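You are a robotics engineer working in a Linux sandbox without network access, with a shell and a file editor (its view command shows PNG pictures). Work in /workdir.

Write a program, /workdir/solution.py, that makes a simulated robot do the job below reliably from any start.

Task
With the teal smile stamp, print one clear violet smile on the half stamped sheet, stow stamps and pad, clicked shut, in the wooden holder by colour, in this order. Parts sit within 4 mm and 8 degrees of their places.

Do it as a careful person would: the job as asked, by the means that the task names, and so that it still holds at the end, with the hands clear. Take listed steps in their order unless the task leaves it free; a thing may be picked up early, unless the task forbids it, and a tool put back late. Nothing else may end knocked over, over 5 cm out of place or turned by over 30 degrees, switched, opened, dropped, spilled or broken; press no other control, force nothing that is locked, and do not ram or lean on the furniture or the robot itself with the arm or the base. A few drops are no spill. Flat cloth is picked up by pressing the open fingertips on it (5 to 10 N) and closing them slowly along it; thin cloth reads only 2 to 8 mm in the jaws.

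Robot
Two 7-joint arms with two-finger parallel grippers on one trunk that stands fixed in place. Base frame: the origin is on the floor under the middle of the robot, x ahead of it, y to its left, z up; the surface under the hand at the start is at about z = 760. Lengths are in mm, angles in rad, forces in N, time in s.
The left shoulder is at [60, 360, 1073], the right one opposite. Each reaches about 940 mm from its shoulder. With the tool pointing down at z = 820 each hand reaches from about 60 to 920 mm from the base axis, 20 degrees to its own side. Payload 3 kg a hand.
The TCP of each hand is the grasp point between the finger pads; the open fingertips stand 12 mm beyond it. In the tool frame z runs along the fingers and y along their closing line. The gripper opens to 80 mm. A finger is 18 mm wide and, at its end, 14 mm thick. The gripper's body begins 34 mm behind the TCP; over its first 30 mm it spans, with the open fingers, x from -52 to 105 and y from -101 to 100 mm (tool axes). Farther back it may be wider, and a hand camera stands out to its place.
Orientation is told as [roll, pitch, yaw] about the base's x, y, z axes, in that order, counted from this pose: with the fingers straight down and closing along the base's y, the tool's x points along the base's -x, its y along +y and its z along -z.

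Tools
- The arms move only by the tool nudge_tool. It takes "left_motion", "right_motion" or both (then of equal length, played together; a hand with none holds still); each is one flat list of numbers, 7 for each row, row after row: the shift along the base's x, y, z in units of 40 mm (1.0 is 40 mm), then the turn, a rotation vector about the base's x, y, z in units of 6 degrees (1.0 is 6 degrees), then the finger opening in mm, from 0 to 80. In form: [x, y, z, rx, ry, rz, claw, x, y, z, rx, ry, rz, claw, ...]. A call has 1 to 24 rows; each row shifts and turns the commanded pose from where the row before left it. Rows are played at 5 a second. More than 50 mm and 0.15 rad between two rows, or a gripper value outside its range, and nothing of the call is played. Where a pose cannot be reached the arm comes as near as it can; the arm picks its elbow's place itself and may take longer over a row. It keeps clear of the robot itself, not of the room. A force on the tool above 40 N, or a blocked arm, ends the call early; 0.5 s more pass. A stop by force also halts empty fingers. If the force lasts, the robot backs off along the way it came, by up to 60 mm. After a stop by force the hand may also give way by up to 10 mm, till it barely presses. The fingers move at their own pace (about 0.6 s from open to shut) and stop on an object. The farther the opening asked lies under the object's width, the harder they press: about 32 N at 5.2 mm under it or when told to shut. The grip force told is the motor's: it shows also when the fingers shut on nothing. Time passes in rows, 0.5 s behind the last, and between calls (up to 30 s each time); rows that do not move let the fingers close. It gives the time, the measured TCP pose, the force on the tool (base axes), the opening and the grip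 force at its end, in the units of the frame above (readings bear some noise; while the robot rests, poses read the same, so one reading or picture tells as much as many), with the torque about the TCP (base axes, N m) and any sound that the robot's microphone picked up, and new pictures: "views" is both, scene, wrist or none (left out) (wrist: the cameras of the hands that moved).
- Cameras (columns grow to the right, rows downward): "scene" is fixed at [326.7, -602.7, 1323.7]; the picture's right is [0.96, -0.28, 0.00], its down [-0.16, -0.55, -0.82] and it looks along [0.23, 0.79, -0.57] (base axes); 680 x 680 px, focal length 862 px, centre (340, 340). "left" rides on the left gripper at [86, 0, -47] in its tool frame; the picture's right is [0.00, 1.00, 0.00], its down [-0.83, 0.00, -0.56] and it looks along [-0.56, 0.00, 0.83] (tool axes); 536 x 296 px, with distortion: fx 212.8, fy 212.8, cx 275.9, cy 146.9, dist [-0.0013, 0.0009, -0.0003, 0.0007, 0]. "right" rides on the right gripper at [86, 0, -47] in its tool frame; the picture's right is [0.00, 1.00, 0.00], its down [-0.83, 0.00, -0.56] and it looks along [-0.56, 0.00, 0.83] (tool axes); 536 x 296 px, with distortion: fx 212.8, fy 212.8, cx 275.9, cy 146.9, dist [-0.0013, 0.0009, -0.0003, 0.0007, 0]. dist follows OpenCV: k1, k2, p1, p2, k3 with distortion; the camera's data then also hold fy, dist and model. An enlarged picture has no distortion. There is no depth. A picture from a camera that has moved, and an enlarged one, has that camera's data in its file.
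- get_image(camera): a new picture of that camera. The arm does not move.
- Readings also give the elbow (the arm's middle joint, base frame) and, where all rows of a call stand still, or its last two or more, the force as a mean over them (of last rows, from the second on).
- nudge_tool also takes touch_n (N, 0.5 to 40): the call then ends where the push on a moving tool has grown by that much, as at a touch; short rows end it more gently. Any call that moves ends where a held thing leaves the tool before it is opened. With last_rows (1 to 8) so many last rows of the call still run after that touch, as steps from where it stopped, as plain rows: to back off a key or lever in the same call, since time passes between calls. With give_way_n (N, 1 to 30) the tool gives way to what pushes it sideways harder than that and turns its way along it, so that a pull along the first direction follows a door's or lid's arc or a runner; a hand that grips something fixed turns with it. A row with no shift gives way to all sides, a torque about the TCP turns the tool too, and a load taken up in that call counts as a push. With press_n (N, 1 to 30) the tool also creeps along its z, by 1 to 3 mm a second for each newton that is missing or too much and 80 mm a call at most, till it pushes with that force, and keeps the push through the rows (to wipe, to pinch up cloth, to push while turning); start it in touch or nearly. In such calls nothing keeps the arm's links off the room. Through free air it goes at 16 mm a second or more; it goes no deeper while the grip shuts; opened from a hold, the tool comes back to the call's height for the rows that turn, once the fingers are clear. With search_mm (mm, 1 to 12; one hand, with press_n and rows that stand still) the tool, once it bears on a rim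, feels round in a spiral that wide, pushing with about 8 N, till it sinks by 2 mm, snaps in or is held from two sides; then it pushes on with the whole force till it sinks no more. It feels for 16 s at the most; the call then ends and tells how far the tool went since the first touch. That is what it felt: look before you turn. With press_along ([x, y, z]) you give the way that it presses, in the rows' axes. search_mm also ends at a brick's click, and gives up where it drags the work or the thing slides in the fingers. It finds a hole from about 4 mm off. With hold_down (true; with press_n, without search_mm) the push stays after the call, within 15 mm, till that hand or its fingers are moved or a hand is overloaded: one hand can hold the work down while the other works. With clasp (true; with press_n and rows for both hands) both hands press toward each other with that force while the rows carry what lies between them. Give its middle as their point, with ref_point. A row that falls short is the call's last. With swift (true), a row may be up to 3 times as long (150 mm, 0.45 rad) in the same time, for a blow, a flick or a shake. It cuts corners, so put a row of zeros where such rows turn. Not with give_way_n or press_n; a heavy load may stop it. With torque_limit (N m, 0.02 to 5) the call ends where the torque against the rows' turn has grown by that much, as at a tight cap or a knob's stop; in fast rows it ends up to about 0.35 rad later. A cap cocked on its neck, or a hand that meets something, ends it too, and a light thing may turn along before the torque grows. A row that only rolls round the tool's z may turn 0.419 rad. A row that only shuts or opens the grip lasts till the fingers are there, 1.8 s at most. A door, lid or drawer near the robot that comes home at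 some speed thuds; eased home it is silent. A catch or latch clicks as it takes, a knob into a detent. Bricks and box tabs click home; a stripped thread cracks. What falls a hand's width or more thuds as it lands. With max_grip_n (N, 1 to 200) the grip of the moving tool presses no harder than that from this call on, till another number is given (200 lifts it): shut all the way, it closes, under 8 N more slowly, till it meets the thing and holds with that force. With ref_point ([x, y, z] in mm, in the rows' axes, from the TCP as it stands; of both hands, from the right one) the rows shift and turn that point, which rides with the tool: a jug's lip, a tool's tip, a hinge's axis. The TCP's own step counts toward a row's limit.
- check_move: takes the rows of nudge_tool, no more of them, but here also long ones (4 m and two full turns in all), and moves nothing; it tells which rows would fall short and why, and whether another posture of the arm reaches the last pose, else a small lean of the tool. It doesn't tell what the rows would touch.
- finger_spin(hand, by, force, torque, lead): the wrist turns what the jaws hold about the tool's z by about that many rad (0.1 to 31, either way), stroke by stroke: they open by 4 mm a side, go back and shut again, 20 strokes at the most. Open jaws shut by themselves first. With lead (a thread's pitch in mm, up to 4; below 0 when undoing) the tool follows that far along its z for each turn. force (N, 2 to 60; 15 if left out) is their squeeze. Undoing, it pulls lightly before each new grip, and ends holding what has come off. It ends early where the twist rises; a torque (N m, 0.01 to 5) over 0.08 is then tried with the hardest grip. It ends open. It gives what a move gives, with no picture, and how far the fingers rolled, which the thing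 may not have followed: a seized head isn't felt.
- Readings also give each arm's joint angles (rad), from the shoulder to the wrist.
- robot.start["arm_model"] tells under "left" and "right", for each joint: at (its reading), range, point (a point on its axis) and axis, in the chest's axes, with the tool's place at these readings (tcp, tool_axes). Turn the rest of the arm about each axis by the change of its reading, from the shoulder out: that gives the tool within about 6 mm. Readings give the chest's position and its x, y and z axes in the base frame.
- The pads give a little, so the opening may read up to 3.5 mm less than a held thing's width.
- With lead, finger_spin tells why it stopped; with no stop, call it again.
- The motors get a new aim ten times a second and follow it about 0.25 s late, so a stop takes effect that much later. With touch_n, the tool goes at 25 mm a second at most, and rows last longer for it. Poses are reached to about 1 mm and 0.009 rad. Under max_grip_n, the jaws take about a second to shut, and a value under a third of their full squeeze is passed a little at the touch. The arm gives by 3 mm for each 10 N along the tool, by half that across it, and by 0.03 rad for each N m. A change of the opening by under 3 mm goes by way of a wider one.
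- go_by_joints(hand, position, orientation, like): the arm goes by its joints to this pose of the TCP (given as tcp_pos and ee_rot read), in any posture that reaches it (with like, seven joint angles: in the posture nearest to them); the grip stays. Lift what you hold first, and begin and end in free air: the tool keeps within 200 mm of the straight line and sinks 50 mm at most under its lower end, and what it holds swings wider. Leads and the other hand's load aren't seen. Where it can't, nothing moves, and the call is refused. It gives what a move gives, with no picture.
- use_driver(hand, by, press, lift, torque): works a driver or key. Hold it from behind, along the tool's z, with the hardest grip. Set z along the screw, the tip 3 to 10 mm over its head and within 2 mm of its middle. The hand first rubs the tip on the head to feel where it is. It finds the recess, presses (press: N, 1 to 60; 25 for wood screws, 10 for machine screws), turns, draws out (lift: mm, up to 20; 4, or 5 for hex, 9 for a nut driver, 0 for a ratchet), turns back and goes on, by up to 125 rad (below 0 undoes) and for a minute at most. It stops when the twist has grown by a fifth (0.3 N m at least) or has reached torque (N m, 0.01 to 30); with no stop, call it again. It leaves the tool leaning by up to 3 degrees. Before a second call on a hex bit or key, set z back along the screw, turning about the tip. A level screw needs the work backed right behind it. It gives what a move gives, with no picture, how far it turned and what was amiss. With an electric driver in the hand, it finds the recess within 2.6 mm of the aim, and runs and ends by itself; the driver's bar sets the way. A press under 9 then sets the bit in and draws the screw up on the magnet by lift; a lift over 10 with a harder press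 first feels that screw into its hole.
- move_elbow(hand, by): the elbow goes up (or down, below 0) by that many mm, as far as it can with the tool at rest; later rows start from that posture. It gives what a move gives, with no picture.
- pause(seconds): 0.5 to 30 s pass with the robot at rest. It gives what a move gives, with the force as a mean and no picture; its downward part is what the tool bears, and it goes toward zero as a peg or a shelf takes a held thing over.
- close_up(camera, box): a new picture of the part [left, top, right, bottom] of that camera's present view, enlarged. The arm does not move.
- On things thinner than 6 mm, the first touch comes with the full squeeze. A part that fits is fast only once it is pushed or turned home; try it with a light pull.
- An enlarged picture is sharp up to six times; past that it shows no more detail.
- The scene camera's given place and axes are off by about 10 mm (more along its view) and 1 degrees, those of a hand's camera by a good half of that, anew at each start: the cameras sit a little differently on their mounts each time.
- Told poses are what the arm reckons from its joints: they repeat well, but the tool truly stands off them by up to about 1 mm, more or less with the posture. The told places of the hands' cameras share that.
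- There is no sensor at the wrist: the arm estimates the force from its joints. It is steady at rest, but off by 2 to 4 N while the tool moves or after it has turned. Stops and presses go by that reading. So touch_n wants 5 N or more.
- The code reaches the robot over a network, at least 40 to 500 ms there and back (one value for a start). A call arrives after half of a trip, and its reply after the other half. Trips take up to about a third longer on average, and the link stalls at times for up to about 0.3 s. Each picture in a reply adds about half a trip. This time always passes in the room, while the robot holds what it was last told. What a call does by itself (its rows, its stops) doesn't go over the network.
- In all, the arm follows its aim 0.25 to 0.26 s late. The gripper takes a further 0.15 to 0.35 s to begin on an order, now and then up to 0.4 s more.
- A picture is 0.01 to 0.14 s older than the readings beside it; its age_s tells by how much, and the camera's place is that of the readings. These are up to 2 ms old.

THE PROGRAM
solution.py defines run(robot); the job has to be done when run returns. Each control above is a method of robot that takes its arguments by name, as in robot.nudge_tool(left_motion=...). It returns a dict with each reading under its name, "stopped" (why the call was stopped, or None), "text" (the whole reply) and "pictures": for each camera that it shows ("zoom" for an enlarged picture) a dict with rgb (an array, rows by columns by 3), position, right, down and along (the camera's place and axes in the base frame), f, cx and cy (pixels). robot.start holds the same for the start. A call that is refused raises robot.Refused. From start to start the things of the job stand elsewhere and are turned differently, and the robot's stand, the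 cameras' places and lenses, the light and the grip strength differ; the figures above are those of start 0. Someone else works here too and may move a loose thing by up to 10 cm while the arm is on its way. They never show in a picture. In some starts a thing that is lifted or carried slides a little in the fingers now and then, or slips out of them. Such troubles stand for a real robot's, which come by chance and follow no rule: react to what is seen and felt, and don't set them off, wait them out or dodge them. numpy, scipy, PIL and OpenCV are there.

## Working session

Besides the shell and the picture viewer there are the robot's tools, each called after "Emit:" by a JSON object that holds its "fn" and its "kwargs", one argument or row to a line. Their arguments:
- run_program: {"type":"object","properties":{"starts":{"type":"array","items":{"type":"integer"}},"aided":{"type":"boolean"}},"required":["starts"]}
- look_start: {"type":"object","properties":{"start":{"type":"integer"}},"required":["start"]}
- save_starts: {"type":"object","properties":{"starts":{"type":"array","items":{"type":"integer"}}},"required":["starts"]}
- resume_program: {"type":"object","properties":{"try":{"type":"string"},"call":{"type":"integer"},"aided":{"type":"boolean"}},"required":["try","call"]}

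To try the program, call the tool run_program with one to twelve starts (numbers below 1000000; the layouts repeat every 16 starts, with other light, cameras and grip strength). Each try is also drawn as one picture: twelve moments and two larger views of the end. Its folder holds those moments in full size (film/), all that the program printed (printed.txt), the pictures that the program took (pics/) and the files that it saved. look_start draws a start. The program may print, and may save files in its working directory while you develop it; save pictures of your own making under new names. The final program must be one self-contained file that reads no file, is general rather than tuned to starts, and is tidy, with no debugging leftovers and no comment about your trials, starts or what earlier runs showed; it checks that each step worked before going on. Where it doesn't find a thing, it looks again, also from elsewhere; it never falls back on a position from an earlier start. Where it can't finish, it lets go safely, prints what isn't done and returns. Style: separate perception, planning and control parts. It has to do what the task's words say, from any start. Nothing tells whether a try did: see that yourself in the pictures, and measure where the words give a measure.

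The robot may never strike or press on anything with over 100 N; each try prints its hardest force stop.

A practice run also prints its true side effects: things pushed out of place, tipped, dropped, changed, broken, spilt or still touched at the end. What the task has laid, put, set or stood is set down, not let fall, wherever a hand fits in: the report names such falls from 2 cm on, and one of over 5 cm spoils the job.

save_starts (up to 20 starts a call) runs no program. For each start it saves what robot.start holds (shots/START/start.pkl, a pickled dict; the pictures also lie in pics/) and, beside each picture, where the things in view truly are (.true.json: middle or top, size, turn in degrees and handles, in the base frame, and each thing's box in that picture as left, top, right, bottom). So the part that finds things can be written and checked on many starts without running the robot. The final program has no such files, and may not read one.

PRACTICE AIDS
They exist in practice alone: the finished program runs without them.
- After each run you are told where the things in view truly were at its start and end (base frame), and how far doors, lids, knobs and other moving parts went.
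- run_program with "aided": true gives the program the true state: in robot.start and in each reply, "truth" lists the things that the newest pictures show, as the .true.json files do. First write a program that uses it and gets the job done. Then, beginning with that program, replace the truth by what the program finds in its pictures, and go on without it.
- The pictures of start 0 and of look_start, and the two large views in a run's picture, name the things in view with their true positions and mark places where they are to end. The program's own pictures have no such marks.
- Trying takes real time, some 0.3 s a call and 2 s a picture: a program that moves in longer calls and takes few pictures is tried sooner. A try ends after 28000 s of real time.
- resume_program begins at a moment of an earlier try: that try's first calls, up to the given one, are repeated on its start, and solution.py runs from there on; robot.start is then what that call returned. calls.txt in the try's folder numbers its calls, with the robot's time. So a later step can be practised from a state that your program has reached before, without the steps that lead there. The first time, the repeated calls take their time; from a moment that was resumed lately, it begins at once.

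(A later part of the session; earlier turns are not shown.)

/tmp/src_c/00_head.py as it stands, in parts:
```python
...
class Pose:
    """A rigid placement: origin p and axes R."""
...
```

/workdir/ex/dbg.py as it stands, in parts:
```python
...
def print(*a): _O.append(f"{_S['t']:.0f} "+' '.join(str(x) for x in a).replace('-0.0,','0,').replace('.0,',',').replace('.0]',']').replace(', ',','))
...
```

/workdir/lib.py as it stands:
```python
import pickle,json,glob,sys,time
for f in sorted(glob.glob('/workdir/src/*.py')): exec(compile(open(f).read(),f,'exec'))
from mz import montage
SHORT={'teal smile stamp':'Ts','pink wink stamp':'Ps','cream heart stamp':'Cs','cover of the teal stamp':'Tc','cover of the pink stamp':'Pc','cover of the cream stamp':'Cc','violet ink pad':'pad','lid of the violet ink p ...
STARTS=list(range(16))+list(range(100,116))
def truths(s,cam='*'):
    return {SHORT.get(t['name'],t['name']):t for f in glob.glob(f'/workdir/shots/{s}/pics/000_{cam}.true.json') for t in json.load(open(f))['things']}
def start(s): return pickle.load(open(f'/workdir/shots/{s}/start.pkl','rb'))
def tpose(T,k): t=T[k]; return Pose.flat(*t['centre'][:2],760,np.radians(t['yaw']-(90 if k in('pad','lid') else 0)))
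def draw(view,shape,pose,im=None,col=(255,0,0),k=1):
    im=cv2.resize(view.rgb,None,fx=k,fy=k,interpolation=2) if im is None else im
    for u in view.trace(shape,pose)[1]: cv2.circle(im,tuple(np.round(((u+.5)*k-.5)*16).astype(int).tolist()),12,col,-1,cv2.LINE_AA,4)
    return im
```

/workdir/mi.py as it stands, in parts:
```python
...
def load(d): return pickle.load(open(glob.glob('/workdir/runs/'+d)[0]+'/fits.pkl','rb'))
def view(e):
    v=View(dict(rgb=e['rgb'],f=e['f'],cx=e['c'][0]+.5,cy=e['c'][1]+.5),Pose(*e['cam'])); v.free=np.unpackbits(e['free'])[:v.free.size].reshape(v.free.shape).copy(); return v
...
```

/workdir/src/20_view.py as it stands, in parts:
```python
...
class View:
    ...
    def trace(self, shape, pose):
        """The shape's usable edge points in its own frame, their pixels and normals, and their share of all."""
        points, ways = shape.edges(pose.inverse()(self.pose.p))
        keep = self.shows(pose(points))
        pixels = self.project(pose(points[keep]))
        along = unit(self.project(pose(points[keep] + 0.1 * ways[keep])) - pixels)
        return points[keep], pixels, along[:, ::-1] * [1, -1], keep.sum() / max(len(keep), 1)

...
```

```bash
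cd /workdir && cat mi.py && python3 mi.py 500 3 051_start217:1,6,7 && cat src/20_view.py
```

```text
from lib import *
def load(d): return pickle.load(open(glob.glob('/workdir/runs/'+d)[0]+'/fits.pkl','rb'))
def view(e):
    v=View(dict(rgb=e['rgb'],f=e['f'],cx=e['c'][0]+.5,cy=e['c'][1]+.5),Pose(*e['cam'])); v.free=np.unpackbits(e['free'])[:v.free.size].reshape(v.free.shape).copy(); return v
def im(e): return draw(view(e),globals()[e['shape']],Pose(*e['pose'])) if e['shape'] else e['rgb']
if __name__=='__main__':
    ims=[]
    for a in sys.argv[3:]:
        d,sel=a.split(':'); F=load(d)
        for q in sel.split(','): ims+=[(f"#{i} {e['tag']}",im(e)) for i,e in enumerate(F) if (q.isdigit() and i==int(q)) or (not q.isdigit() and q in e['tag'])]
    montage(ims,'v/z.png',int(sys.argv[1]),int(sys.argv[2]))

# ======================================================================================
# Perception: pictures and the fitting of shapes to them
# ======================================================================================

Fit = namedtuple("Fit", "pose support seen")

# For each paint: its range of redness, of blueness, and its least brightness against the picture's median.
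PAINTS = {"teal": ((-9, -0.24), (-0.6, 0.6), 0.1), "pink": ((0.12, 1.3), (-0.33, 0.4), 0.15),
          "cream": ((-0.13, 0.11), (-0.33, 0.2), 0.35), "violet": ((0.12, 9), (0.42, 9), 0.08),
          "white": ((-0.13, 0.15), (-0.04, 0.42), 0.7), "paper": ((-0.13, 0.5), (-0.04, 1.2), 0.45),
          "wood": ((-0.2, 0.15), (-9, -0.2), 0.5)}


def camera_pose(picture):
    """The pose that a picture tells for its camera."""
    axes = np.array([picture["right"], picture["down"], picture["along"]]).T
    return Pose(picture["position"], Rotation.from_matrix(axes).as_matrix())


class View:
    """A picture without distortion, with the pose of its camera (x right, y down, z along)."""

    def __init__(self, picture, pose):
        self.pose, self.f = pose, picture["f"]
        self.centre = np.array([picture["cx"], picture["cy"]]) - 0.5
        self.rgb = np.ascontiguousarray(picture["rgb"], np.uint8)
        if picture.get("dist") is not None:
            ideal = np.array([[self.f, 0, self.centre[0]], [0, self.f, self.centre[1]], [0, 0, 1]])
            real = ideal.copy()
            real[1, 1] = picture["fy"]
            self.rgb = cv2.undistort(self.rgb, real, np.array(picture["dist"], float), None, ideal)
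        self.size = np.array(self.rgb.shape[1::-1])
        level = max(float(np.median(self.rgb)), 10.0)
        self.tones = cv2.GaussianBlur(self.rgb.astype(np.float32) / level, (0, 0), 0.8)
        self.free = np.ones(self.rgb.shape[:2], np.uint8)
        self.free[:3] = self.free[-3:] = self.free[:, :3] = self.free[:, -3:] = 0
        self._edge_maps, self._paints = {}, {}

    def project(self, points):
        local = (np.asarray(points) - self.pose.p) @ self.pose.R
        return local[..., :2] / np.maximum(local[..., 2:], 1.0) * self.f + self.centre

    def onto(self, pixels, z):
        """Where the rays through these pixels meet the level z."""
        flat = (np.asarray(pixels, float) - self.centre) / self.f
        rays = np.concatenate([flat, np.ones_like(flat[..., :1])], -1) @ self.pose.R.T
        return self.pose.p + rays * (z - self.pose.p[2]) / np.minimum(rays[..., 2:], -1e-3)

    def scale(self, point):
        """Pixels for each mm at this point."""
        return self.f / max((point - self.pose.p) @ self.pose.R[:, 2], 20.0)

    def outline(self, points):
        return cv2.convexHull(np.clip(self.project(points), -5000, 5000).round().astype(np.int32))

    def hide(self, points):
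        """Mark the part of the picture that the hull of these points covers as unusable."""
        outline = self.outline(points)
        cv2.fillConvexPoly(self.free, outline, 0)
        cv2.polylines(self.free, [outline], True, 0, 5)

    def without(self, hulls):
        """A copy of this view in which these hulls are hidden."""
        view = copy.copy(self)
        view.free, view._edge_maps = self.free.copy(), {}
        for hull in hulls:
            view.hide(hull)
        return view

    @staticmethod
    def sample(image, pixels, how=cv2.INTER_LINEAR):
        pixels = np.clip(pixels, -9, 9999).astype(np.float32)
        return cv2.remap(image, pixels if pixels.ndim == 3 else pixels[None], None, how)

    def shows(self, points):
        if not len(points):
            return np.zeros(0, bool)
        ahead = (points - self.pose.p) @ self.pose.R[:, 2] > 1
        return ahead & (self.sample(self.free, self.project(points), cv2.INTER_NEAREST).reshape(ahead.shape) > 0)

    @cached_property
    def hues(self):
        """Redness and blueness of each pixel."""
        red, green, blue = np.log(np.moveaxis(self.tones, 2, 0) + 0.04)
        return np.array([red - green + 0.06 + 0.55 * (blue - green), blue - green])

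    @cached_property
    def standing_out(self):
        """For each pixel, from 0 to 1: how much its hue differs from that of its surroundings."""
        coarse = np.clip(128 + 100 * self.hues, 0, 255).astype(np.uint8)
        change = [cv2.absdiff(hue, cv2.medianBlur(hue, 61)) for hue in coarse]
        return np.clip((np.hypot(*np.float32(change)) - 4) / 10, 0, 1)

    def paint(self, name):
        """For each pixel, from 0 to 1: how well it matches this paint."""
        if name not in self._paints:
            (redness, blueness), (reds, blues, dimmest) = self.hues, PAINTS[name]
            inside = np.min([redness - reds[0], reds[1] - redness, blueness - blues[0], blues[1] - blueness,
                             self.tones.mean(2) - dimmest], axis=0)
            self._paints[name] = np.clip(0.5 + inside / 0.08, 0, 1).astype(np.float32)
        return self._paints[name]

    def silhouette(self, paint):
        """A copy of this view that shows only where this paint is."""
        view = self.without([])
        view.tones = cv2.GaussianBlur(np.dstack([self.paint(paint)] * 3), (0, 0), 1.5)
        return view

    def trace(self, shape, pose):
        """The shape's usable edge points in its own frame, their pixels and normals, and their share of all."""
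        points, ways = shape.edges(pose.inverse()(self.pose.p))
        keep = self.shows(pose(points))
        pixels = self.project(pose(points[keep]))
        along = unit(self.project(pose(points[keep] + 0.1 * ways[keep])) - pixels)
        return points[keep], pixels, along[:, ::-1] * [1, -1], keep.sum() / max(len(keep), 1)

    def edge_maps(self, shrink):
        """Edge strength from 0 to 1 for eight directions of the normal, in the shrunk picture."""
        if shrink not in self._edge_maps:
            small = cv2.resize(self.tones, None, fx=1 / shrink, fy=1 / shrink, interpolation=cv2.INTER_AREA)
            light = cv2.GaussianBlur(small.mean(2), (0, 0), 2)[..., None] + 0.25
            gx, gy = (cv2.Sobel(small, cv2.CV_32F, *order) / (8 * light) for order in ((1, 0), (0, 1)))
            slopes = [np.linalg.norm(gx * np.cos(a) + gy * np.sin(a), axis=2) for a in np.arange(8) * np.pi / 8]
            slopes = np.maximum(np.array(slopes) - np.roll(slopes, 4, 0), 0) * cv2.resize(self.free, small.shape[1::-1])
            self._edge_maps[shrink] = (slopes ** 2 / (slopes ** 2 + 0.03 ** 2)).astype(np.float32)
        return self._edge_maps[shrink]

    def nearest_edges(self, pixels, normals, reach):
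        """For each point: how far along its normal the likeliest edge lies, and that edge's strength."""
        step = 0.5
        offsets = np.arange(-int(reach / step) - 3, int(reach / step) + 4) * step
        lines = pixels[:, None] + offsets[:, None] * normals[:, None]
        aside = (normals[:, ::-1] * [1, -1])[:, None]
        left, middle, right = (self.sample(self.tones, lines + k * aside) for k in (-1.5, 0, 1.5))
        tones = (left + middle + right) / 3
        slope = np.linalg.norm(tones[:, 4:] - tones[:, :-4], axis=2) / 2
        across = np.linalg.norm(right - left, axis=2)[:, 3:-3] / 3
        before, peak, after = slope[:, :-2], slope[:, 1:-1], slope[:, 2:]
        contrast = np.maximum(peak - across, 0) / (tones[:, 3:-3].mean(2) + 0.25)
        strength = contrast ** 2 / (contrast ** 2 + 0.025 ** 2) * ((peak >= before) & (peak > after))
        offsets = offsets[3:-3]
        appeal = strength * np.sqrt(peak) * np.exp(-0.5 * (offsets / reach) ** 2)
        best = (np.arange(len(pixels)), appeal.argmax(1))
        bend = np.minimum(before[best] - 2 * peak[best] + after[best], -1e-6)
        return offsets[best[1]] + step * np.clip(0.5 * (before[best] - after[best]) / bend, -1, 1), strength[best]


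def best_shift(view, shape, pose, reach):
    """The shift in pixels, within reach mm, that lays the shape's edges best on the picture's; and its score."""
    _, pixels, normals, _ = view.trace(shape, pose)
    if len(pixels) < 12:
        return np.zeros(2), 0.0
    scale = view.scale(pose.p)
    shrink = int(np.clip(round(scale / 2.5), 1, 4))
    span = int(reach * scale / shrink) + 1
    maps = np.pad(view.edge_maps(shrink), ((0, 0), (span, span + 2), (span, span + 2)))
    ways = np.round(np.arctan2(normals[:, 1], normals[:, 0]) * 8 / np.pi).astype(int) % 8
    total = np.zeros((2 * span + 1, 2 * span + 1), np.float32)
    for way, (u, v) in zip(ways, np.round((pixels + 0.5) / shrink - 0.5).astype(int)):
        total += maps[way, v:v + 2 * span + 1, u:u + 2 * span + 1]
    row, column = np.unravel_index(total.argmax(), total.shape)
    return (np.array([column, row]) - span) * float(shrink), total.max() / len(pixels)


def slide_to_edges(view, shape, poses, reach):
    """Slide each pose, at its own level, to where it fits best. Gives scores and poses, the best first."""
    slid = []
    for pose in poses:
        (shift, score), middle = best_shift(view, shape, pose, reach), pose(shape.middle)
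        slid.append((score, pose.shifted(view.onto(view.project(middle) + shift, middle[2]) - middle)))
    return sorted(slid, key=lambda entry: -entry[0])


def backing(view, shape, pose):
    """The share of the shape's edges that the picture shows near their place; larger things get more leeway."""
    _, pixels, normals, seen = view.trace(shape, pose)
    if len(pixels) < 6 or seen < 0.25:
        return 0.0
    window = max((0.3 + 0.014 * shape.foot_radius) * view.scale(pose.p), 1.5)
    offset, strength = view.nearest_edges(pixels, normals, window)
    return ((strength > 0.3) & (np.abs(offset) < window)).mean()


def fit_shape(views, shape, pose, freedom, reaches=(1.5, 1.0, 0.6, 0.4)):
    """Refine a pose on the pictures' edges. freedom: how far it may be off, along and about x, y, z."""
    prior, freedom = pose, np.array(freedom, float)
    support = seen = 0.0
    for reach in reaches:
        marks = []
        for view in views:
            points, pixels, normals, share = view.trace(shape, pose)
            if len(points) >= 6:
                window = max(reach * view.scale(pose.p), 1.5)
                offset, strength = view.nearest_edges(pixels, normals, window)
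                marks.append((view, points, pixels + offset[:, None] * normals, normals, strength, window, share))
        if not marks:
            return Fit(pose, 0.0, 0.0)
        for _ in range(4):
            rows = [np.diag(1 / freedom)]
            misses = [np.r_[prior.p - pose.p, turn_between(pose.R, prior.R)] / freedom]
            hits = []
            for view, points, targets, normals, strength, window, _ in marks:
                placed = pose(points)
                pixels = view.project(placed)
                miss = ((targets - pixels) * normals).sum(1)
                push = np.stack([((view.project(placed + 0.01 * e) - pixels) * normals).sum(1) for e in np.eye(3)], 1)
                weight = np.sqrt(strength / (1 + (miss / max(0.3 * window, 0.5)) ** 2))
                rows.append(100 * np.hstack([push, np.cross(placed - pose.p, push)]) * weight[:, None])
                misses.append(miss * weight)
                hits.append((strength > 0.3) & (np.abs(miss) < max(0.3 * view.scale(pose.p), 0.8)))
            change = np.linalg.lstsq(np.vstack(rows), np.concatenate(misses), rcond=None)[0]
            pose = Pose(pose.p + change[:3], turn(change[3:]) @ pose.R)
        support, seen = np.concatenate(hits).mean(), max(mark[-1] for mark in marks)
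    return Fit(pose, support, seen)


def find_mount(pictures, told, opening):
    """Where a hand's camera truly sits in the tool frame, from close-ups of the two open fingers."""
    fingers = finger_lines(opening)
    views = [View(picture, told) for picture in pictures]
    fits = []
    for depth in (-9, -3, 3, 9):
        guess = Pose(depth * told.R[:, 2])
        tips, rays = [], []
        for view, side in zip(views, (-1, 1)):
            tips.append(np.array([4, side * (opening / 2 + 7), -2]))
            pixel = view.project(guess(tips[-1])) + best_shift(view, fingers, guess, 16)[0]
            rays.append(np.append((pixel - view.centre) / view.f, 1))
        gap = rays[1] - rays[0]
        middle = told(np.mean(rays, 0) * np.linalg.norm(tips[1] - tips[0]) / np.linalg.norm(gap))
        R = turn(np.arctan2(gap[1], gap[0]) * told.R[:, 2])
        guess = Pose(middle - R @ np.mean(tips, 0), R)
        fits.append(fit_shape(views, fingers, guess, [9, 9, 9, 0.03, 0.03, 0.03], (1.0, 0.7, 0.4, 0.25, 0.2)))
    best = max(fits, key=lambda fit: fit.support)
    return best.pose.inverse() @ told, best.support
```

View /workdir/v/z.png

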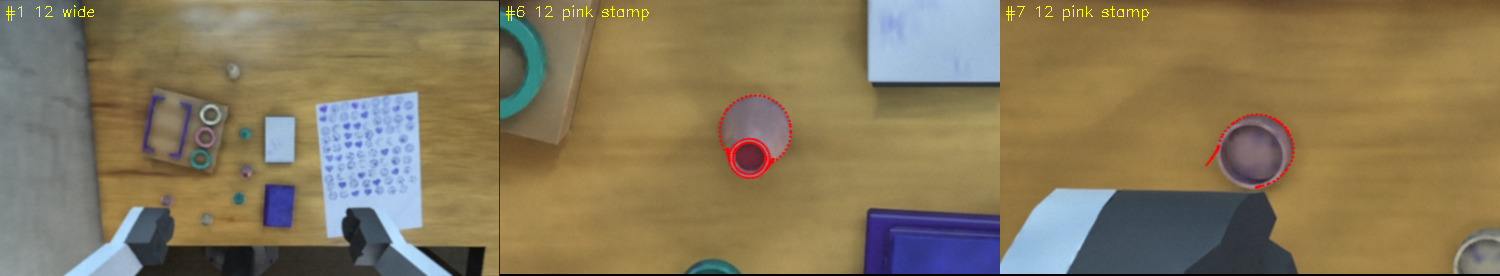

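```bash
cd /workdir && python3 -c "
from mi import *
F=load('051_start217')
for i in (5,6,7,8,9,11):
    e=F[i]; print(i,view(e).trace(globals()[e['shape']],Pose(*e['pose']))[3])
"; awk '$1>300' runs/051_start218/out.txt | cut -c1-170 | head -60
```

```text
5 1.0
6 1.0
7 0.35714285714285715
8 1.0
9 1.0
11 1.0
302    released
303    #66 see cream stamp [734.5,110.6,779.8] [0,0,29] d 1.0 sc 0.90 col 1.00 
303 done: stow the cream stamp
303    grip lid ('right',12,[0,0,17],2)
319    #68 see lid [789.8,-59.3,760] [0,0,171] d 1.6 sc 0.83 col 1.00 
335    #72 see pad [632.3,-59,760] [0,0,164.9] d 0.7 sc 0.89 col 0.93 
340 !! STOP nudge_tool stopped in row 4 (right hand): the held thing left the tool; the commanded pose is now the measured one
343 shut the pad: the lid slipped out of the fingers
350    #74 see lid [633.8,-61,766.5] [0.2,-2.6,164.3] d 5.3 sc 0.98 col 1.00 
350    #75 NOT lid [568,-176.2,760] [0,0,-172.5] d 5.8 sc 0.28 col 0.86 
350    #76 NOT lid [668.2,-299.1,760] [0,0,7.7] d 5.4 sc 0.47 col 1.00 
350    #77 NOT lid [552.5,-192.8,760] [0,0,-82.5] d 1.4 sc 0.39 col 1.00 
350    #78 NOT lid [608.5,-170.8,760] [0,0,-172.6] d 7.0 sc 0.22 col 0.93 
350    #79 see lid [633.8,-61,766.4] [0.1,-2.6,164.3] d 5.3 sc 0.98 col 1.00 
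350    #80 NOT lid [567.9,-176.2,760] [0,0,-172.5] d 5.8 sc 0.30 col 0.86 
350    #81 NOT lid [668.2,-299.1,760] [0,0,7.7] d 5.4 sc 0.48 col 1.00 
350    #82 NOT lid [552.5,-192.8,760] [0,0,97.5] d 1.4 sc 0.39 col 1.00 
350    #83 NOT lid [608.4,-170.9,760] [0,0,-172.6] d 7.1 sc 0.22 col 0.93 
360    #85 see lid [635.3,-59.5,766.1] [-0.2,-2.8,164] d 5.3 sc 0.98 col 1.00 
360    #86 NOT lid [569.7,-173.9,760] [0,0,-173] d 3.3 sc 0.29 col 0.91 
360    #87 NOT lid [758.3,-151.2,760] [0,0,6.8] d 4.9 sc 0.41 col 0.83 
360    #88 NOT lid [554.2,-190.9,760] [0,0,97.2] d 2.6 sc 0.39 col 1.00 
360    #89 NOT lid [723.1,-155.4,760] [0,0,6.9] d 7.0 sc 0.33 col 0.74 
372    #91 see lid [640.8,-61.2,771.4] [0,0,164.9] d 1.5 sc 0.89 col 1.00 
372    #92 see lid [800.8,-275.8,760] [0,0,-82.7] d 3.5 sc 0.51 col 0.92 
372    #93 see lid [785.8,-295.3,760] [0,0,7] d 1.0 sc 0.56 col 1.00 
372    #94 NOT lid [593.7,-318.6,760] [0,0,-173.1] d 1.0 sc 0.45 col 1.00 
372    #95 NOT lid [765.3,-153.6,760] [0,0,7.1] d 4.9 sc 0.39 col 0.79 
372    grip lid ('right',0,[0,0,15],2)
380    #97 see lid [635.1,-62,765.7] [0,-1.9,164.3] d 8.1 sc 0.98 col 1.00 
380    grip lid ('right',0,[0,0,15],2)
384    #99 see lid [634.5,-61.1,765.7] [0,-1.9,164.3] d 1.1 sc 0.98 col 1.00 
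399 shut the pad: there is no place to set the lid down
399 shut the pad: there is no place to set the lid down
399 shut the pad: there is no place to set the lid down
399 shut the pad: there is no place to set the lid down
399 shut the pad: there is no place to set the lid down
399 shut the pad: there is no place to set the lid down
399 taking the hands away: there is no place to set the lid down
399 taking the hands away: there is no place to set the lid down
432    released
437 not done: shut the pad,stow the pad,check the holder
437 cpu 62
```

```bash
cd /workdir && grep -n "shut the cream" runs/051_start221/out.txt; awk '/stow the cream/{f=1} f' runs/051_start221/out.txt | cut -c1-150 | head -60; ls runs/051_start221 runs/051_start221/film
```

```text
81:341 done: shut the cream stamp
367 done: stow the cream stamp
367    grip lid ('right',0,[0,0,15],2)
370 shut the pad: the robot refused go_by_joints: it found no way there; nothing moved
370    grip lid ('right',0,[0,0,15],2)
382    #84 see lid [744.9,-121.6,760] [0,0,-170.3] d 1.6 sc 0.99 col 1.00 
395    #88 see pad [586.6,-109.9,760] [0,0,-165.8] d 1.1 sc 0.96 col 1.00 
398    #90 pin True [0.8,-1.1,-0] 
404    touch [0.7,0.3,0.3] w 58.8 
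411    heard snap
412    press 8 [588.3,-113.2,783.3] 
414    press 15 [588.2,-113.3,783.2] 
419    released
419    grip pad ('left',0,[0,2,22],2)
434    #92 see pad [586,-112.5,760] [0,0,-165.3] d 2.0 sc 0.99 col 1.00 
446    #94 NOT pad [585.6,-118.6,760] [0,0,-168.5] d 7.8 sc 0.00 col 0.00 
446 done: shut the pad
448    #97 see holder [784.1,126.2,760] [0,0,-90.1] d 2.0 sc 0.94 col 1.00 
460    touch [0.4,-0.3,1.8] w 58.8 
464    released
466    #99 see pad [786,155,779.8] [0,0,0.6] d 4.8 sc 0.92 col 1.00 
466 stow the pad: the pad is not in its place
466    grip pad ('left',0,[0,2,22],2)
471    #101 see pad [784.6,155.2,779.8] [0,0,0.6] d 1.4 sc 0.95 col 1.00 
488 aside pad [596.4,149.7,760] [0,0,108]
492 SLID #104 False ([0.6,0,-1.8],[0,1,0])
503    touch [0.4,-0.5,0.5] w 58.8 
507    released
507    grip pad ('left',0,[0,2,22],2)
511    #107 see pad [596.6,149,760] [0,0,107.8] d 0.2 sc 0.85 col 1.00 
524    #111 see holder [782.6,125.6,760] [0,0,-90.6] d 1.6 sc 0.92 col 1.00 
534    touch [0,-0.2,6.4] w 58.8 
536    press 6 [782.7,157.3,807.7] 
536 stow the pad: the pad did not go down into its place
539 aside pad [596.4,149.7,760] [0,0,108]
549    touch [0.4,-0.6,0.4] w 58.8 
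553    released
553    grip pad ('left',-12,[0,2,23],2)
561    #117 see pad [596.2,149.8,760] [0,0,108.2] d 0.9 sc 0.87 col 1.00 
581    #121 see holder [783.2,125.4,760] [0,0,-90] d 0.6 sc 0.92 col 1.00 
592    touch [0.2,-0.5,6.1] w 58.8 
594    press 6 [783.2,156.7,809.5] 
594 stow the pad: the pad did not go down into its place
598    #125 see holder [784,124.7,760] [0,0,-90] d 1.1 sc 0.93 col 1.00 
609    touch [0,-0.3,5.9] w 58.8 
612    press 6 [783.5,156.3,809.2] 
612 stow the pad: the pad did not go down into its place
614 aside pad [596.4,149.7,760] [0,0,-72]
627    touch [0.4,0.1,-0.1] w 58.8 
631    released
631    grip pad ('left',0,[0,2,22],2)
635    #131 see pad [597.2,149.3,760] [0,0,-72.2] d 0.6 sc 0.90 col 1.00 
650    #135 see holder [782.7,125.1,760] [0,0,-90.1] d 1.3 sc 0.95 col 1.00 
661    touch [0.4,0.2,6.3] w 58.8 
663    press 6 [782.9,157.2,807.4] 
663 stow the pad: the pad did not go down into its place
666    #139 see holder [782.7,125.9,760] [0,0,-89.8] d 0.8 sc 0.92 col 1.00 
677    touch [0.1,-0.2,6.5] w 58.8 
679    press 6 [782.4,157.7,807.6] 
679 stow the pad: the pad did not go down into its place
682 aside pad [596.4,149.7,760] [0,0,-72]
runs/051_start221:
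calls.txt
film
film.png
fits.pkl
out.txt
pics
printed.txt
solution.py

runs/051_start221/film:
00_0s.png
01_31s.png
02_55s.png
03_92s.png
04_128s.png
05_182s.png
06_227s.png
07_323s.png
08_449s.png
09_590s.png
10_659s.png
11_758s.png
```

```bash
cd /workdir && python3 mi.py 500 3 051_start221:88,90,92,97,99,101,107,111,131; cat runs/051_start221/printed.txt | head -40 | cut -c1-300; grep -h "pin" runs/051_*/out.txt
```

```text
l stamp [596.6,124.7,762.6] [0,16,126] | 257 SLID #60 False ([-0.3,0.1,1.5],[0,0,-0]) | 370 shut the pad: the robot refused go_by_joints: it found no way there; nothing moved | 466 stow the pad: the pad is not in its place | 488 aside pad [596.4,149.7,760] [0,0,108] | 492 SLID #104 False ([0.6,0,-1.
10    #6 see pink stamp [697,-59.6,760] [0,0,0.3] d 1.6 sc 0.86 col 0.98 
17    #12 NOT pink cover [677.3,-72.4,760] [0,0,0.3] d 5.3 sc 0.00 col 0.00 
21    #14 see pink cover [559,124.4,760] [0,0,0.3] d 1.6 sc 0.99 col 1.00 
325    grip pink stamp ('right',22,[-2,0,35],3)
333    #75 see pink stamp [695.6,-58.9,760] [0,0,0.3] d 1.6 sc 0.93 col 1.00 
348    #79 see pink cover [558.4,126.3,760] [0,0,0.3] d 2.0 sc 1.00 col 1.00 
371    #81 NOT pink cover [550.1,126,760] [0,0,0.3] d 8.3 sc 0.00 col 0.00 
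371 done: shut the pink stamp
392    #86 see pink stamp [688.9,175.7,779.8] [0,0,72.2] d 1.3 sc 0.78 col 1.00 
392 done: stow the pink stamp
495    #107 pin True [0.6,0.3,-0] 
575    #119 see pink stamp [688.8,176.9,779.8] [0,0,72.2] d 0.5 sc 0.91 col 1.00 
12    #6 see pink stamp [638.8,65.5,760] [0,0,0.5] d 0.9 sc 0.80 col 1.00 
12    #7 NOT pink stamp [506.9,224.1,760] [0,0,0.5] d 9.7 sc 0.23 col 0.64 
12    #10 see pink cover [491.2,239.3,760] [0,0,0.5] d 1.8 sc 0.93 col 1.00 
168    grip pink stamp ('left',0,[0,0,31],3)
184    #43 see pink stamp [637.5,68.2,760] [0,0,0.5] d 3.0 sc 0.99 col 1.00 
199    #47 see pink cover [490.2,243.5,760] [0,0,0.5] d 4.3 sc 1.00 col 1.00 
222    #49 NOT pink cover [484.2,244.8,760] [0,0,0.5] d 6.1 sc 0.00 col 0.00 
222 done: shut the pink stamp
244    #54 see pink stamp [675.5,140,779.8] [0,0,-1.9] d 0.5 sc 0.94 col 1.00 
244 done: stow the pink stamp
344    #77 pin True [2.2,-1,-0] 
412    #89 see pink stamp [675.4,139.8,779.8] [0,0,-1.9] d 0.8 sc 0.97 col 1.00 
12    #6 see pink stamp [669.8,-75.2,760] [0,0,0.3] d 1.2 sc 0.75 col 1.00 
12    #7 see pink stamp [602.8,95.3,760] [0,0,0.3] d 9.8 sc 0.76 col 1.00 
12    #10 NOT pink cover [668.7,-75.1,760] [0,0,0.3] d 2.6 sc 0.48 col 1.00 
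12    #13 NOT pink cover [668.8,-75,760] [0,0,0.3] d 2.7 sc 0.49 col 1.00 
12    #14 NOT pink cover [668.7,-75,760] [0,0,0] d 1.3 sc 0.48 col 1.00 
12    #15 NOT pink cover [668.7,-74.9,760] [0,0,0] d 1.5 sc 0.47 col 1.00 
12    #16 NOT pink cover [668.7,-75,760] [0,0,-0] d 1.4 sc 0.46 col 1.00 
20    #18 NOT pink cover [670.9,-74.6,760] [0,0,0.3] d 5.3 sc 0.46 col 1.00 
20    #19 NOT pink cover [650.7,-87.8,760] [0,0,0.3] d 2.9 sc 0.17 col 0.75 
20    #20 NOT pink cover [671,-74.5,760] [0,0,-0] d 0.9 sc 0.42 col 1.00 
20    #21 NOT pink cover [671,-74.5,760] [0,0,0] d 1.2 sc 0.39 col 1.00 
20    #22 NOT pink cover [671,-74.5,760] [0,0,0] d 5.9 sc 0.40 col 1.00 
24    #24 NOT pink cover [670,-75.6,760] [0,0,0.3] d 1.8 sc 0.40 col 1.00 
24    #25 NOT pink cover [670.9,-75.1,760] [0,0,0] d 7.2 sc 0.42 col 1.00 
24    #26 NOT pink cover [671,-75,760] [0,0,-0] d 7.5 sc 0.39 col 1.00 
28    #28 NOT pink cover [669.4,-75.6,760] [0,0,0.3] d 1.5 sc 0.38 col 1.00 
28    #29 NOT pink cover [667.1,-57.3,760] [0,0,0.3] d 4.1 sc 0.16 col 0.75 
28    #30 NOT pink cover [669.3,-75.5,760] [0,0,0] d 0.7 sc 0.39 col 1.00 
28    #31 NOT pink cover [669.4,-75.5,760] [0,0,0] d 3.4 sc 0.42 col 1.00 
28    #32 NOT pink cover [669.4,-75.5,760] [0,0,0] d 3.6 sc 0.43 col 1.00 
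34    #34 NOT pink cover [667.3,-75.6,760] [0,0,0.3] d 2.4 sc 0.40 col 1.00 
34    #35 NOT pink cover [667.3,-75.6,760] [0,0,-0] d 4.1 sc 0.41 col 1.00 
34    #36 NOT pink cover [670.5,-76.1,760] [0,0,-0] d 6.3 sc 0.39 col 1.00 
44    #39 NOT pink cover [668.5,-74.2,760] [0,0,0.3] d 0.7 sc 0.33 col 1.00 
44    #40 NOT pink cover [668.5,-74.3,760] [0,0,0] d 4.4 sc 0.38 col 1.00 
44    #41 NOT pink cover [668.6,-74.2,760] [0,0,0] d 4.3 sc 0.35 col 1.00 
44    #42 NOT pink cover [668.5,-74.3,760] [0,0,0] d 6.2 sc 0.38 col 1.00 
52    #44 NOT pink cover [698.2,130,760] [0,0,0.3] d 0.0 sc 0.00 col 0.00 
66    #46 see pink cover [669.8,-74.5,760] [0,0,0.3] d 0.7 sc 0.53 col 1.00 
66    #47 see pink cover [669.8,-74.6,760] [0,0,0] d 1.3 sc 0.53 col 1.00 
66    #48 see pink cover [669.9,-74.6,760] [0,0,-0] d 2.1 sc 0.57 col 1.00 
66    #49 see pink cover [669.9,-74.5,760] [0,0,0] d 3.9 sc 0.53 col 1.00 
73    #52 NOT pink cover [670.5,-74.7,760] [0,0,0.3] d 2.7 sc 0.40 col 1.00 
73    #53 NOT pink cover [670.5,-74.7,760] [0,0,-0] d 3.3 sc 0.40 col 1.00 
73    #54 NOT pink cover [670.4,-76.7,760] [0,0,-0] d 9.0 sc 0.37 col 1.00 
73    #55 NOT pink cover [670.8,-73.6,760] [0,0,-0] d 3.9 sc 0.33 col 1.00 
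78    #57 NOT pink cover [669.4,-77.2,760] [0,0,0.3] d 3.1 sc 0.45 col 1.00 
78    #58 NOT pink cover [668.4,-54.2,760] [0,0,0.3] d 3.0 sc 0.20 col 0.75 
78    #59 NOT pink cover [669.4,-77.2,760] [0,0,0] d 6.4 sc 0.46 col 1.00 
78    #60 NOT pink cover [669.3,-77.2,760] [0,0,-0] d 6.2 sc 0.41 col 1.00 
82    #62 NOT pink cover [668.8,-73.6,760] [0,0,0.3] d 0.7 sc 0.38 col 1.00 
82    #63 NOT pink cover [652.6,-76.6,760] [0,0,0.3] d 5.5 sc 0.28 col 0.65 
82    #64 NOT pink cover [669.1,-73.3,760] [0,0,-0] d 2.0 sc 0.42 col 1.00 
82    #65 NOT pink cover [669.1,-73.4,760] [0,0,0] d 1.1 sc 0.38 col 1.00 
82    #66 NOT pink cover [669.1,-73.3,760] [0,0,-0] d 2.8 sc 0.39 col 1.00 
92    #69 NOT pink cover [668.9,-73.1,760] [0,0,0.3] d 1.1 sc 0.42 col 1.00 
92    #70 NOT pink cover [668.8,-73,760] [0,0,0] d 1.4 sc 0.39 col 1.00 
92    #71 NOT pink cover [668.9,-73.2,760] [0,0,0] d 6.5 sc 0.44 col 1.00 
100 find a blank place: not found: pink cover
114    #74 NOT pink cover [669.2,-75.3,760] [0,0,0.3] d 3.2 sc 0.47 col 1.00 
114    #75 NOT pink cover [669.2,-75.4,760] [0,0,0.3] d 3.3 sc 0.49 col 1.00 
114    #76 NOT pink cover [669.2,-75.3,760] [0,0,-0] d 1.5 sc 0.49 col 1.00 
114    #77 NOT pink cover [669.3,-75.4,760] [0,0,-0] d 2.6 sc 0.47 col 1.00 
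114    #78 NOT pink cover [669.2,-75.4,760] [0,0,-0] d 3.5 sc 0.50 col 1.00 
118    #80 NOT pink cover [671.5,-74.4,760] [0,0,0.3] d 5.9 sc 0.42 col 1.00 
118    #81 NOT pink cover [651.6,-87.9,760] [0,0,0.3] d 3.7 sc 0.19 col 0.74 
118    #82 NOT pink cover [671.6,-74.5,760] [0,0,-0] d 2.2 sc 0.44 col 1.00 
118    #83 NOT pink cover [671.6,-74.5,760] [0,0,0] d 3.3 sc 0.43 col 1.00 
118    #84 NOT pink cover [669.1,-77.5,760] [0,0,0] d 10.9 sc 0.25 col 1.00 
123    #86 NOT pink cover [669.4,-77,760] [0,0,0.3] d 0.2 sc 0.36 col 1.00 
123    #87 NOT pink cover [669.5,-75.2,760] [0,0,0] d 7.5 sc 0.38 col 1.00 
123    #88 NOT pink cover [670.2,-83.7,760] [0,0,0] d 7.2 sc 0.18 col 0.99 
127    #90 NOT pink cover [668.7,-72.6,760] [0,0,0.3] d 1.7 sc 0.37 col 1.00 
127    #91 NOT pink cover [668.5,-49.3,760] [0,0,0.3] d 8.7 sc 0.00 col 0.38 
127    #92 NOT pink cover [669.4,-75.8,760] [0,0,0] d 0.4 sc 0.41 col 1.00 
127    #93 NOT pink cover [669.4,-75.7,760] [0,0,-0] d 2.5 sc 0.40 col 1.00 
127    #94 NOT pink cover [669.4,-75.8,760] [0,0,-0] d 1.9 sc 0.41 col 1.00 
133    #96 NOT pink cover [667.9,-75.4,760] [0,0,0.3] d 1.9 sc 0.47 col 1.00 
133    #97 NOT pink cover [667.8,-75.3,760] [0,0,-0] d 3.8 sc 0.43 col 1.00 
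133    #98 NOT pink cover [671.1,-75.8,760] [0,0,0] d 6.6 sc 0.37 col 1.00 
142    #101 NOT pink cover [668.6,-74.1,760] [0,0,0.3] d 0.6 sc 0.40 col 1.00 
142    #102 NOT pink cover [668.6,-74.2,760] [0,0,0] d 4.7 sc 0.37 col 1.00 
142    #103 NOT pink cover [668.6,-74.2,760] [0,0,0] d 4.5 sc 0.40 col 1.00 
142    #104 NOT pink cover [668.6,-74.1,760] [0,0,0] d 5.8 sc 0.34 col 1.00 
150    #106 NOT pink cover [698.2,130,760] [0,0,0.3] d 0.0 sc 0.00 col 0.00 
166    #108 see pink cover [669.8,-74.9,760] [0,0,0.3] d 0.9 sc 0.53 col 1.00 
166    #109 NOT pink cover [669.9,-74.9,760] [0,0,-0] d 0.9 sc 0.50 col 1.00 
166    #110 see pink cover [669.9,-74.8,760] [0,0,0] d 2.0 sc 0.51 col 1.00 
166    #111 NOT pink cover [670,-74.8,760] [0,0,0] d 1.5 sc 0.46 col 1.00 
173    #114 NOT pink cover [670.2,-74.1,760] [0,0,0.3] d 3.2 sc 0.40 col 1.00 
173    #115 NOT pink cover [670.4,-73.8,760] [0,0,-0] d 2.4 sc 0.40 col 1.00 
173    #116 NOT pink cover [670.4,-73.9,760] [0,0,-0] d 3.7 sc 0.45 col 1.00 
173    #117 NOT pink cover [670.9,-76.2,760] [0,0,-0] d 8.1 sc 0.34 col 1.00 
178    #119 NOT pink cover [669,-77.2,760] [0,0,0.3] d 3.1 sc 0.44 col 1.00 
178    #120 NOT pink cover [667.4,-58,760] [0,0,0.3] d 2.3 sc 0.17 col 0.75 
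178    #121 NOT pink cover [777.4,137.8,760] [0,0,0.3] d 7.9 sc 0.00 col 0.00 
178    #122 NOT pink cover [669,-77.3,760] [0,0,0] d 6.4 sc 0.42 col 1.00 
178    #123 NOT pink cover [669,-77.4,760] [0,0,0] d 6.1 sc 0.45 col 1.00 
183    #125 NOT pink cover [668.2,-75.1,760] [0,0,0.3] d 1.4 sc 0.42 col 1.00 
183    #126 NOT pink cover [652.8,-71.2,760] [0,0,0.3] d 1.6 sc 0.16 col 0.64 
183    #127 NOT pink cover [668.2,-75.1,760] [0,0,-0] d 1.3 sc 0.41 col 1.00 
183    #128 NOT pink cover [668.2,-75.1,760] [0,0,-0] d 2.2 sc 0.43 col 1.00 
183    #129 NOT pink cover [671.5,-75.3,760] [0,0,-0] d 1.7 sc 0.42 col 1.00 
194    #132 NOT pink cover [666.8,-74.5,760] [0,0,0.3] d 2.4 sc 0.44 col 1.00 
194    #133 NOT pink cover [668.3,-73.8,760] [0,0,-0] d 0.5 sc 0.44 col 1.00 
194    #134 NOT pink cover [668.1,-73.7,760] [0,0,-0] d 7.3 sc 0.47 col 1.00 
202 find a blank place: not found: pink cover
211 not done: find a blank place,ink the teal stamp,print the smile,check the print,shut the teal stamp,stow the teal stamp,shut the pink stamp,stow the pink stamp,shut the cream stamp,stow the cream stamp,shut the pad,stow the pad,check the holder
11    #6 see pink stamp [685,43.5,760] [0,0,0.1] d 1.7 sc 0.87 col 1.00 
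11    #9 see pink cover [673.1,280.6,760] [0,0,0.1] d 1.4 sc 0.96 col 1.00 
155    grip pink stamp ('left',12,[-1,0,32],3)
172    #42 see pink stamp [682.1,43.2,760] [0,0,0.1] d 2.9 sc 0.97 col 1.00 
188    #46 see pink cover [671,280.1,760] [0,0,0.1] d 2.2 sc 1.00 col 1.00 
212    #48 NOT pink cover [672.1,290,760] [0,0,0.1] d 10.0 sc 0.00 col 0.00 
212 done: shut the pink stamp
234    #53 see pink stamp [690,114.7,779.8] [0,0,17.8] d 0.3 sc 0.91 col 1.00 
234 done: stow the pink stamp
14    #6 see pink stamp [662,-87.6,760] [0,0,0.5] d 2.3 sc 0.84 col 1.00 
14    #11 see pink cover [544.9,142.1,760] [0,0,0] d 5.0 sc 1.00 col 1.00 
236    grip pink stamp ('left',-22,[1,0,32],3)
263    #50 see pink stamp [665.6,-84,760] [0,0,0.5] d 5.1 sc 0.93 col 0.99 
280    #54 see pink cover [549.5,148.1,760] [0,0,0] d 7.6 sc 0.99 col 1.00 
282    #57 see pink cover [549.3,147.8,760] [0,0,0] d 0.3 sc 1.00 col 1.00 
307    #59 NOT pink cover [549.1,137.2,760] [0,0,0] d 10.6 sc 0.00 col 0.00 
307 done: shut the pink stamp
334    #64 see pink stamp [782.2,126.4,779.8] [0,0,-156.8] d 0.2 sc 0.86 col 1.00 
334 done: stow the pink stamp
471    #88 pin True [0.9,0.1,-0] 
563    #100 see pink stamp [782.5,126,779.8] [0,0,-156.7] d 0.4 sc 0.84 col 1.00 
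12    #7 see pink stamp [626.7,193.7,760] [0,0,0.3] d 1.4 sc 0.90 col 0.96 
12    #10 see pink cover [499.5,270.8,760] [0,0,0.3] d 1.2 sc 0.99 col 1.00 
174    grip pink stamp ('left',0,[0,0,31],3)
180    #46 see pink stamp [624.3,194.6,760] [0,0,0.3] d 2.5 sc 1.00 col 1.00 
196    #50 see pink cover [496.6,273.1,760] [0,0,0.3] d 3.6 sc 1.00 col 1.00 
219    #52 NOT pink cover [494.8,271.5,760] [0,0,0.3] d 2.3 sc 0.00 col 0.00 
219 done: shut the pink stamp
242    #57 see pink stamp [671.3,318.6,779.8] [0,0,-46.3] d 0.6 sc 0.93 col 1.00 
242 done: stow the pink stamp
339    #78 pin True [0.9,0.3,-0] 
413    #90 see pink stamp [671.6,318.6,779.8] [0,0,-46.4] d 0.6 sc 0.93 col 1.00 
11    #6 see pink stamp [660.7,8.8,760] [0,0,0.4] d 2.7 sc 0.89 col 1.00 
11    #9 see pink cover [679.4,232.5,760] [0,0,0.4] d 1.8 sc 0.98 col 1.00 
233    grip pink stamp ('left',12,[-1,0,32],3)
241    #58 see pink stamp [660.3,9.2,760] [0,0,0.4] d 0.6 sc 0.99 col 1.00 
257    #62 see pink cover [679.5,234.2,760] [0,0,0.4] d 1.7 sc 1.00 col 1.00 
278    #64 NOT pink cover [672.8,235.8,760] [0,0,0.4] d 6.9 sc 0.00 col 0.00 
278 done: shut the pink stamp
297    #69 see pink stamp [781.7,80.5,779.8] [0,0,22.9] d 1.6 sc 0.88 col 1.00 
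297 done: stow the pink stamp
398    #90 pin True [0.8,-1.1,-0] 
12    #6 see pink stamp [701.5,28.1,760] [0,0,0.4] d 1.2 sc 0.88 col 1.00 
12    #13 see pink cover [575.5,275.3,760] [0,0,-0] d 1.8 sc 1.00 col 1.00 
182    grip pink stamp ('right',22,[-2,0,35],3)
190    #60 see pink stamp [698,27.5,760] [0,0,0.4] d 3.5 sc 0.98 col 1.00 
206    #64 see pink cover [571.8,276.3,760] [0,0,-0] d 3.9 sc 0.98 col 1.00 
229    #66 NOT pink cover [581.4,285.5,760] [0,0,-0] d 13.3 sc 0.00 col 0.00 
229 done: shut the pink stamp
252    #71 see pink stamp [727.6,133.2,779.8] [0,0,8.3] d 0.1 sc 0.92 col 1.00 
252 done: stow the pink stamp
377    #92 pin True [1.3,0.8,-0] 
461    #104 see pink stamp [728.6,133.7,779.8] [0,0,8.1] d 0.0 sc 0.93 col 1.00 
11    #8 see pink stamp [642.6,48.6,760] [0,0,0.2] d 1.4 sc 0.82 col 1.00 
19    #14 NOT pink cover [621.4,36.1,760] [0,0,0.2] d 5.5 sc 0.00 col 0.00 
23    #16 see pink cover [532.9,207.8,760] [0,0,0.2] d 1.6 sc 0.96 col 1.00 
211    grip pink stamp ('left',12,[-1,0,32],3)
223    #68 see pink stamp [639.1,47.9,760] [0,0,0.2] d 3.6 sc 0.98 col 0.96 
237    #72 see pink cover [530.1,208,760] [0,0,0.2] d 2.8 sc 0.99 col 0.88 
259    #74 NOT pink cover [520.8,213.2,760] [0,0,0.2] d 10.6 sc 0.00 col 0.00 
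259 done: shut the pink stamp
281    #79 see pink stamp [745.9,219.9,779.8] [0,0,91.1] d 0.7 sc 0.90 col 1.00 
281 done: stow the pink stamp
388    #100 pin True [-0.6,-0.6,0] 
472    #112 see pink stamp [747.5,220.7,779.8] [0,0,91.1] d 0.2 sc 0.89 col 1.00 
```

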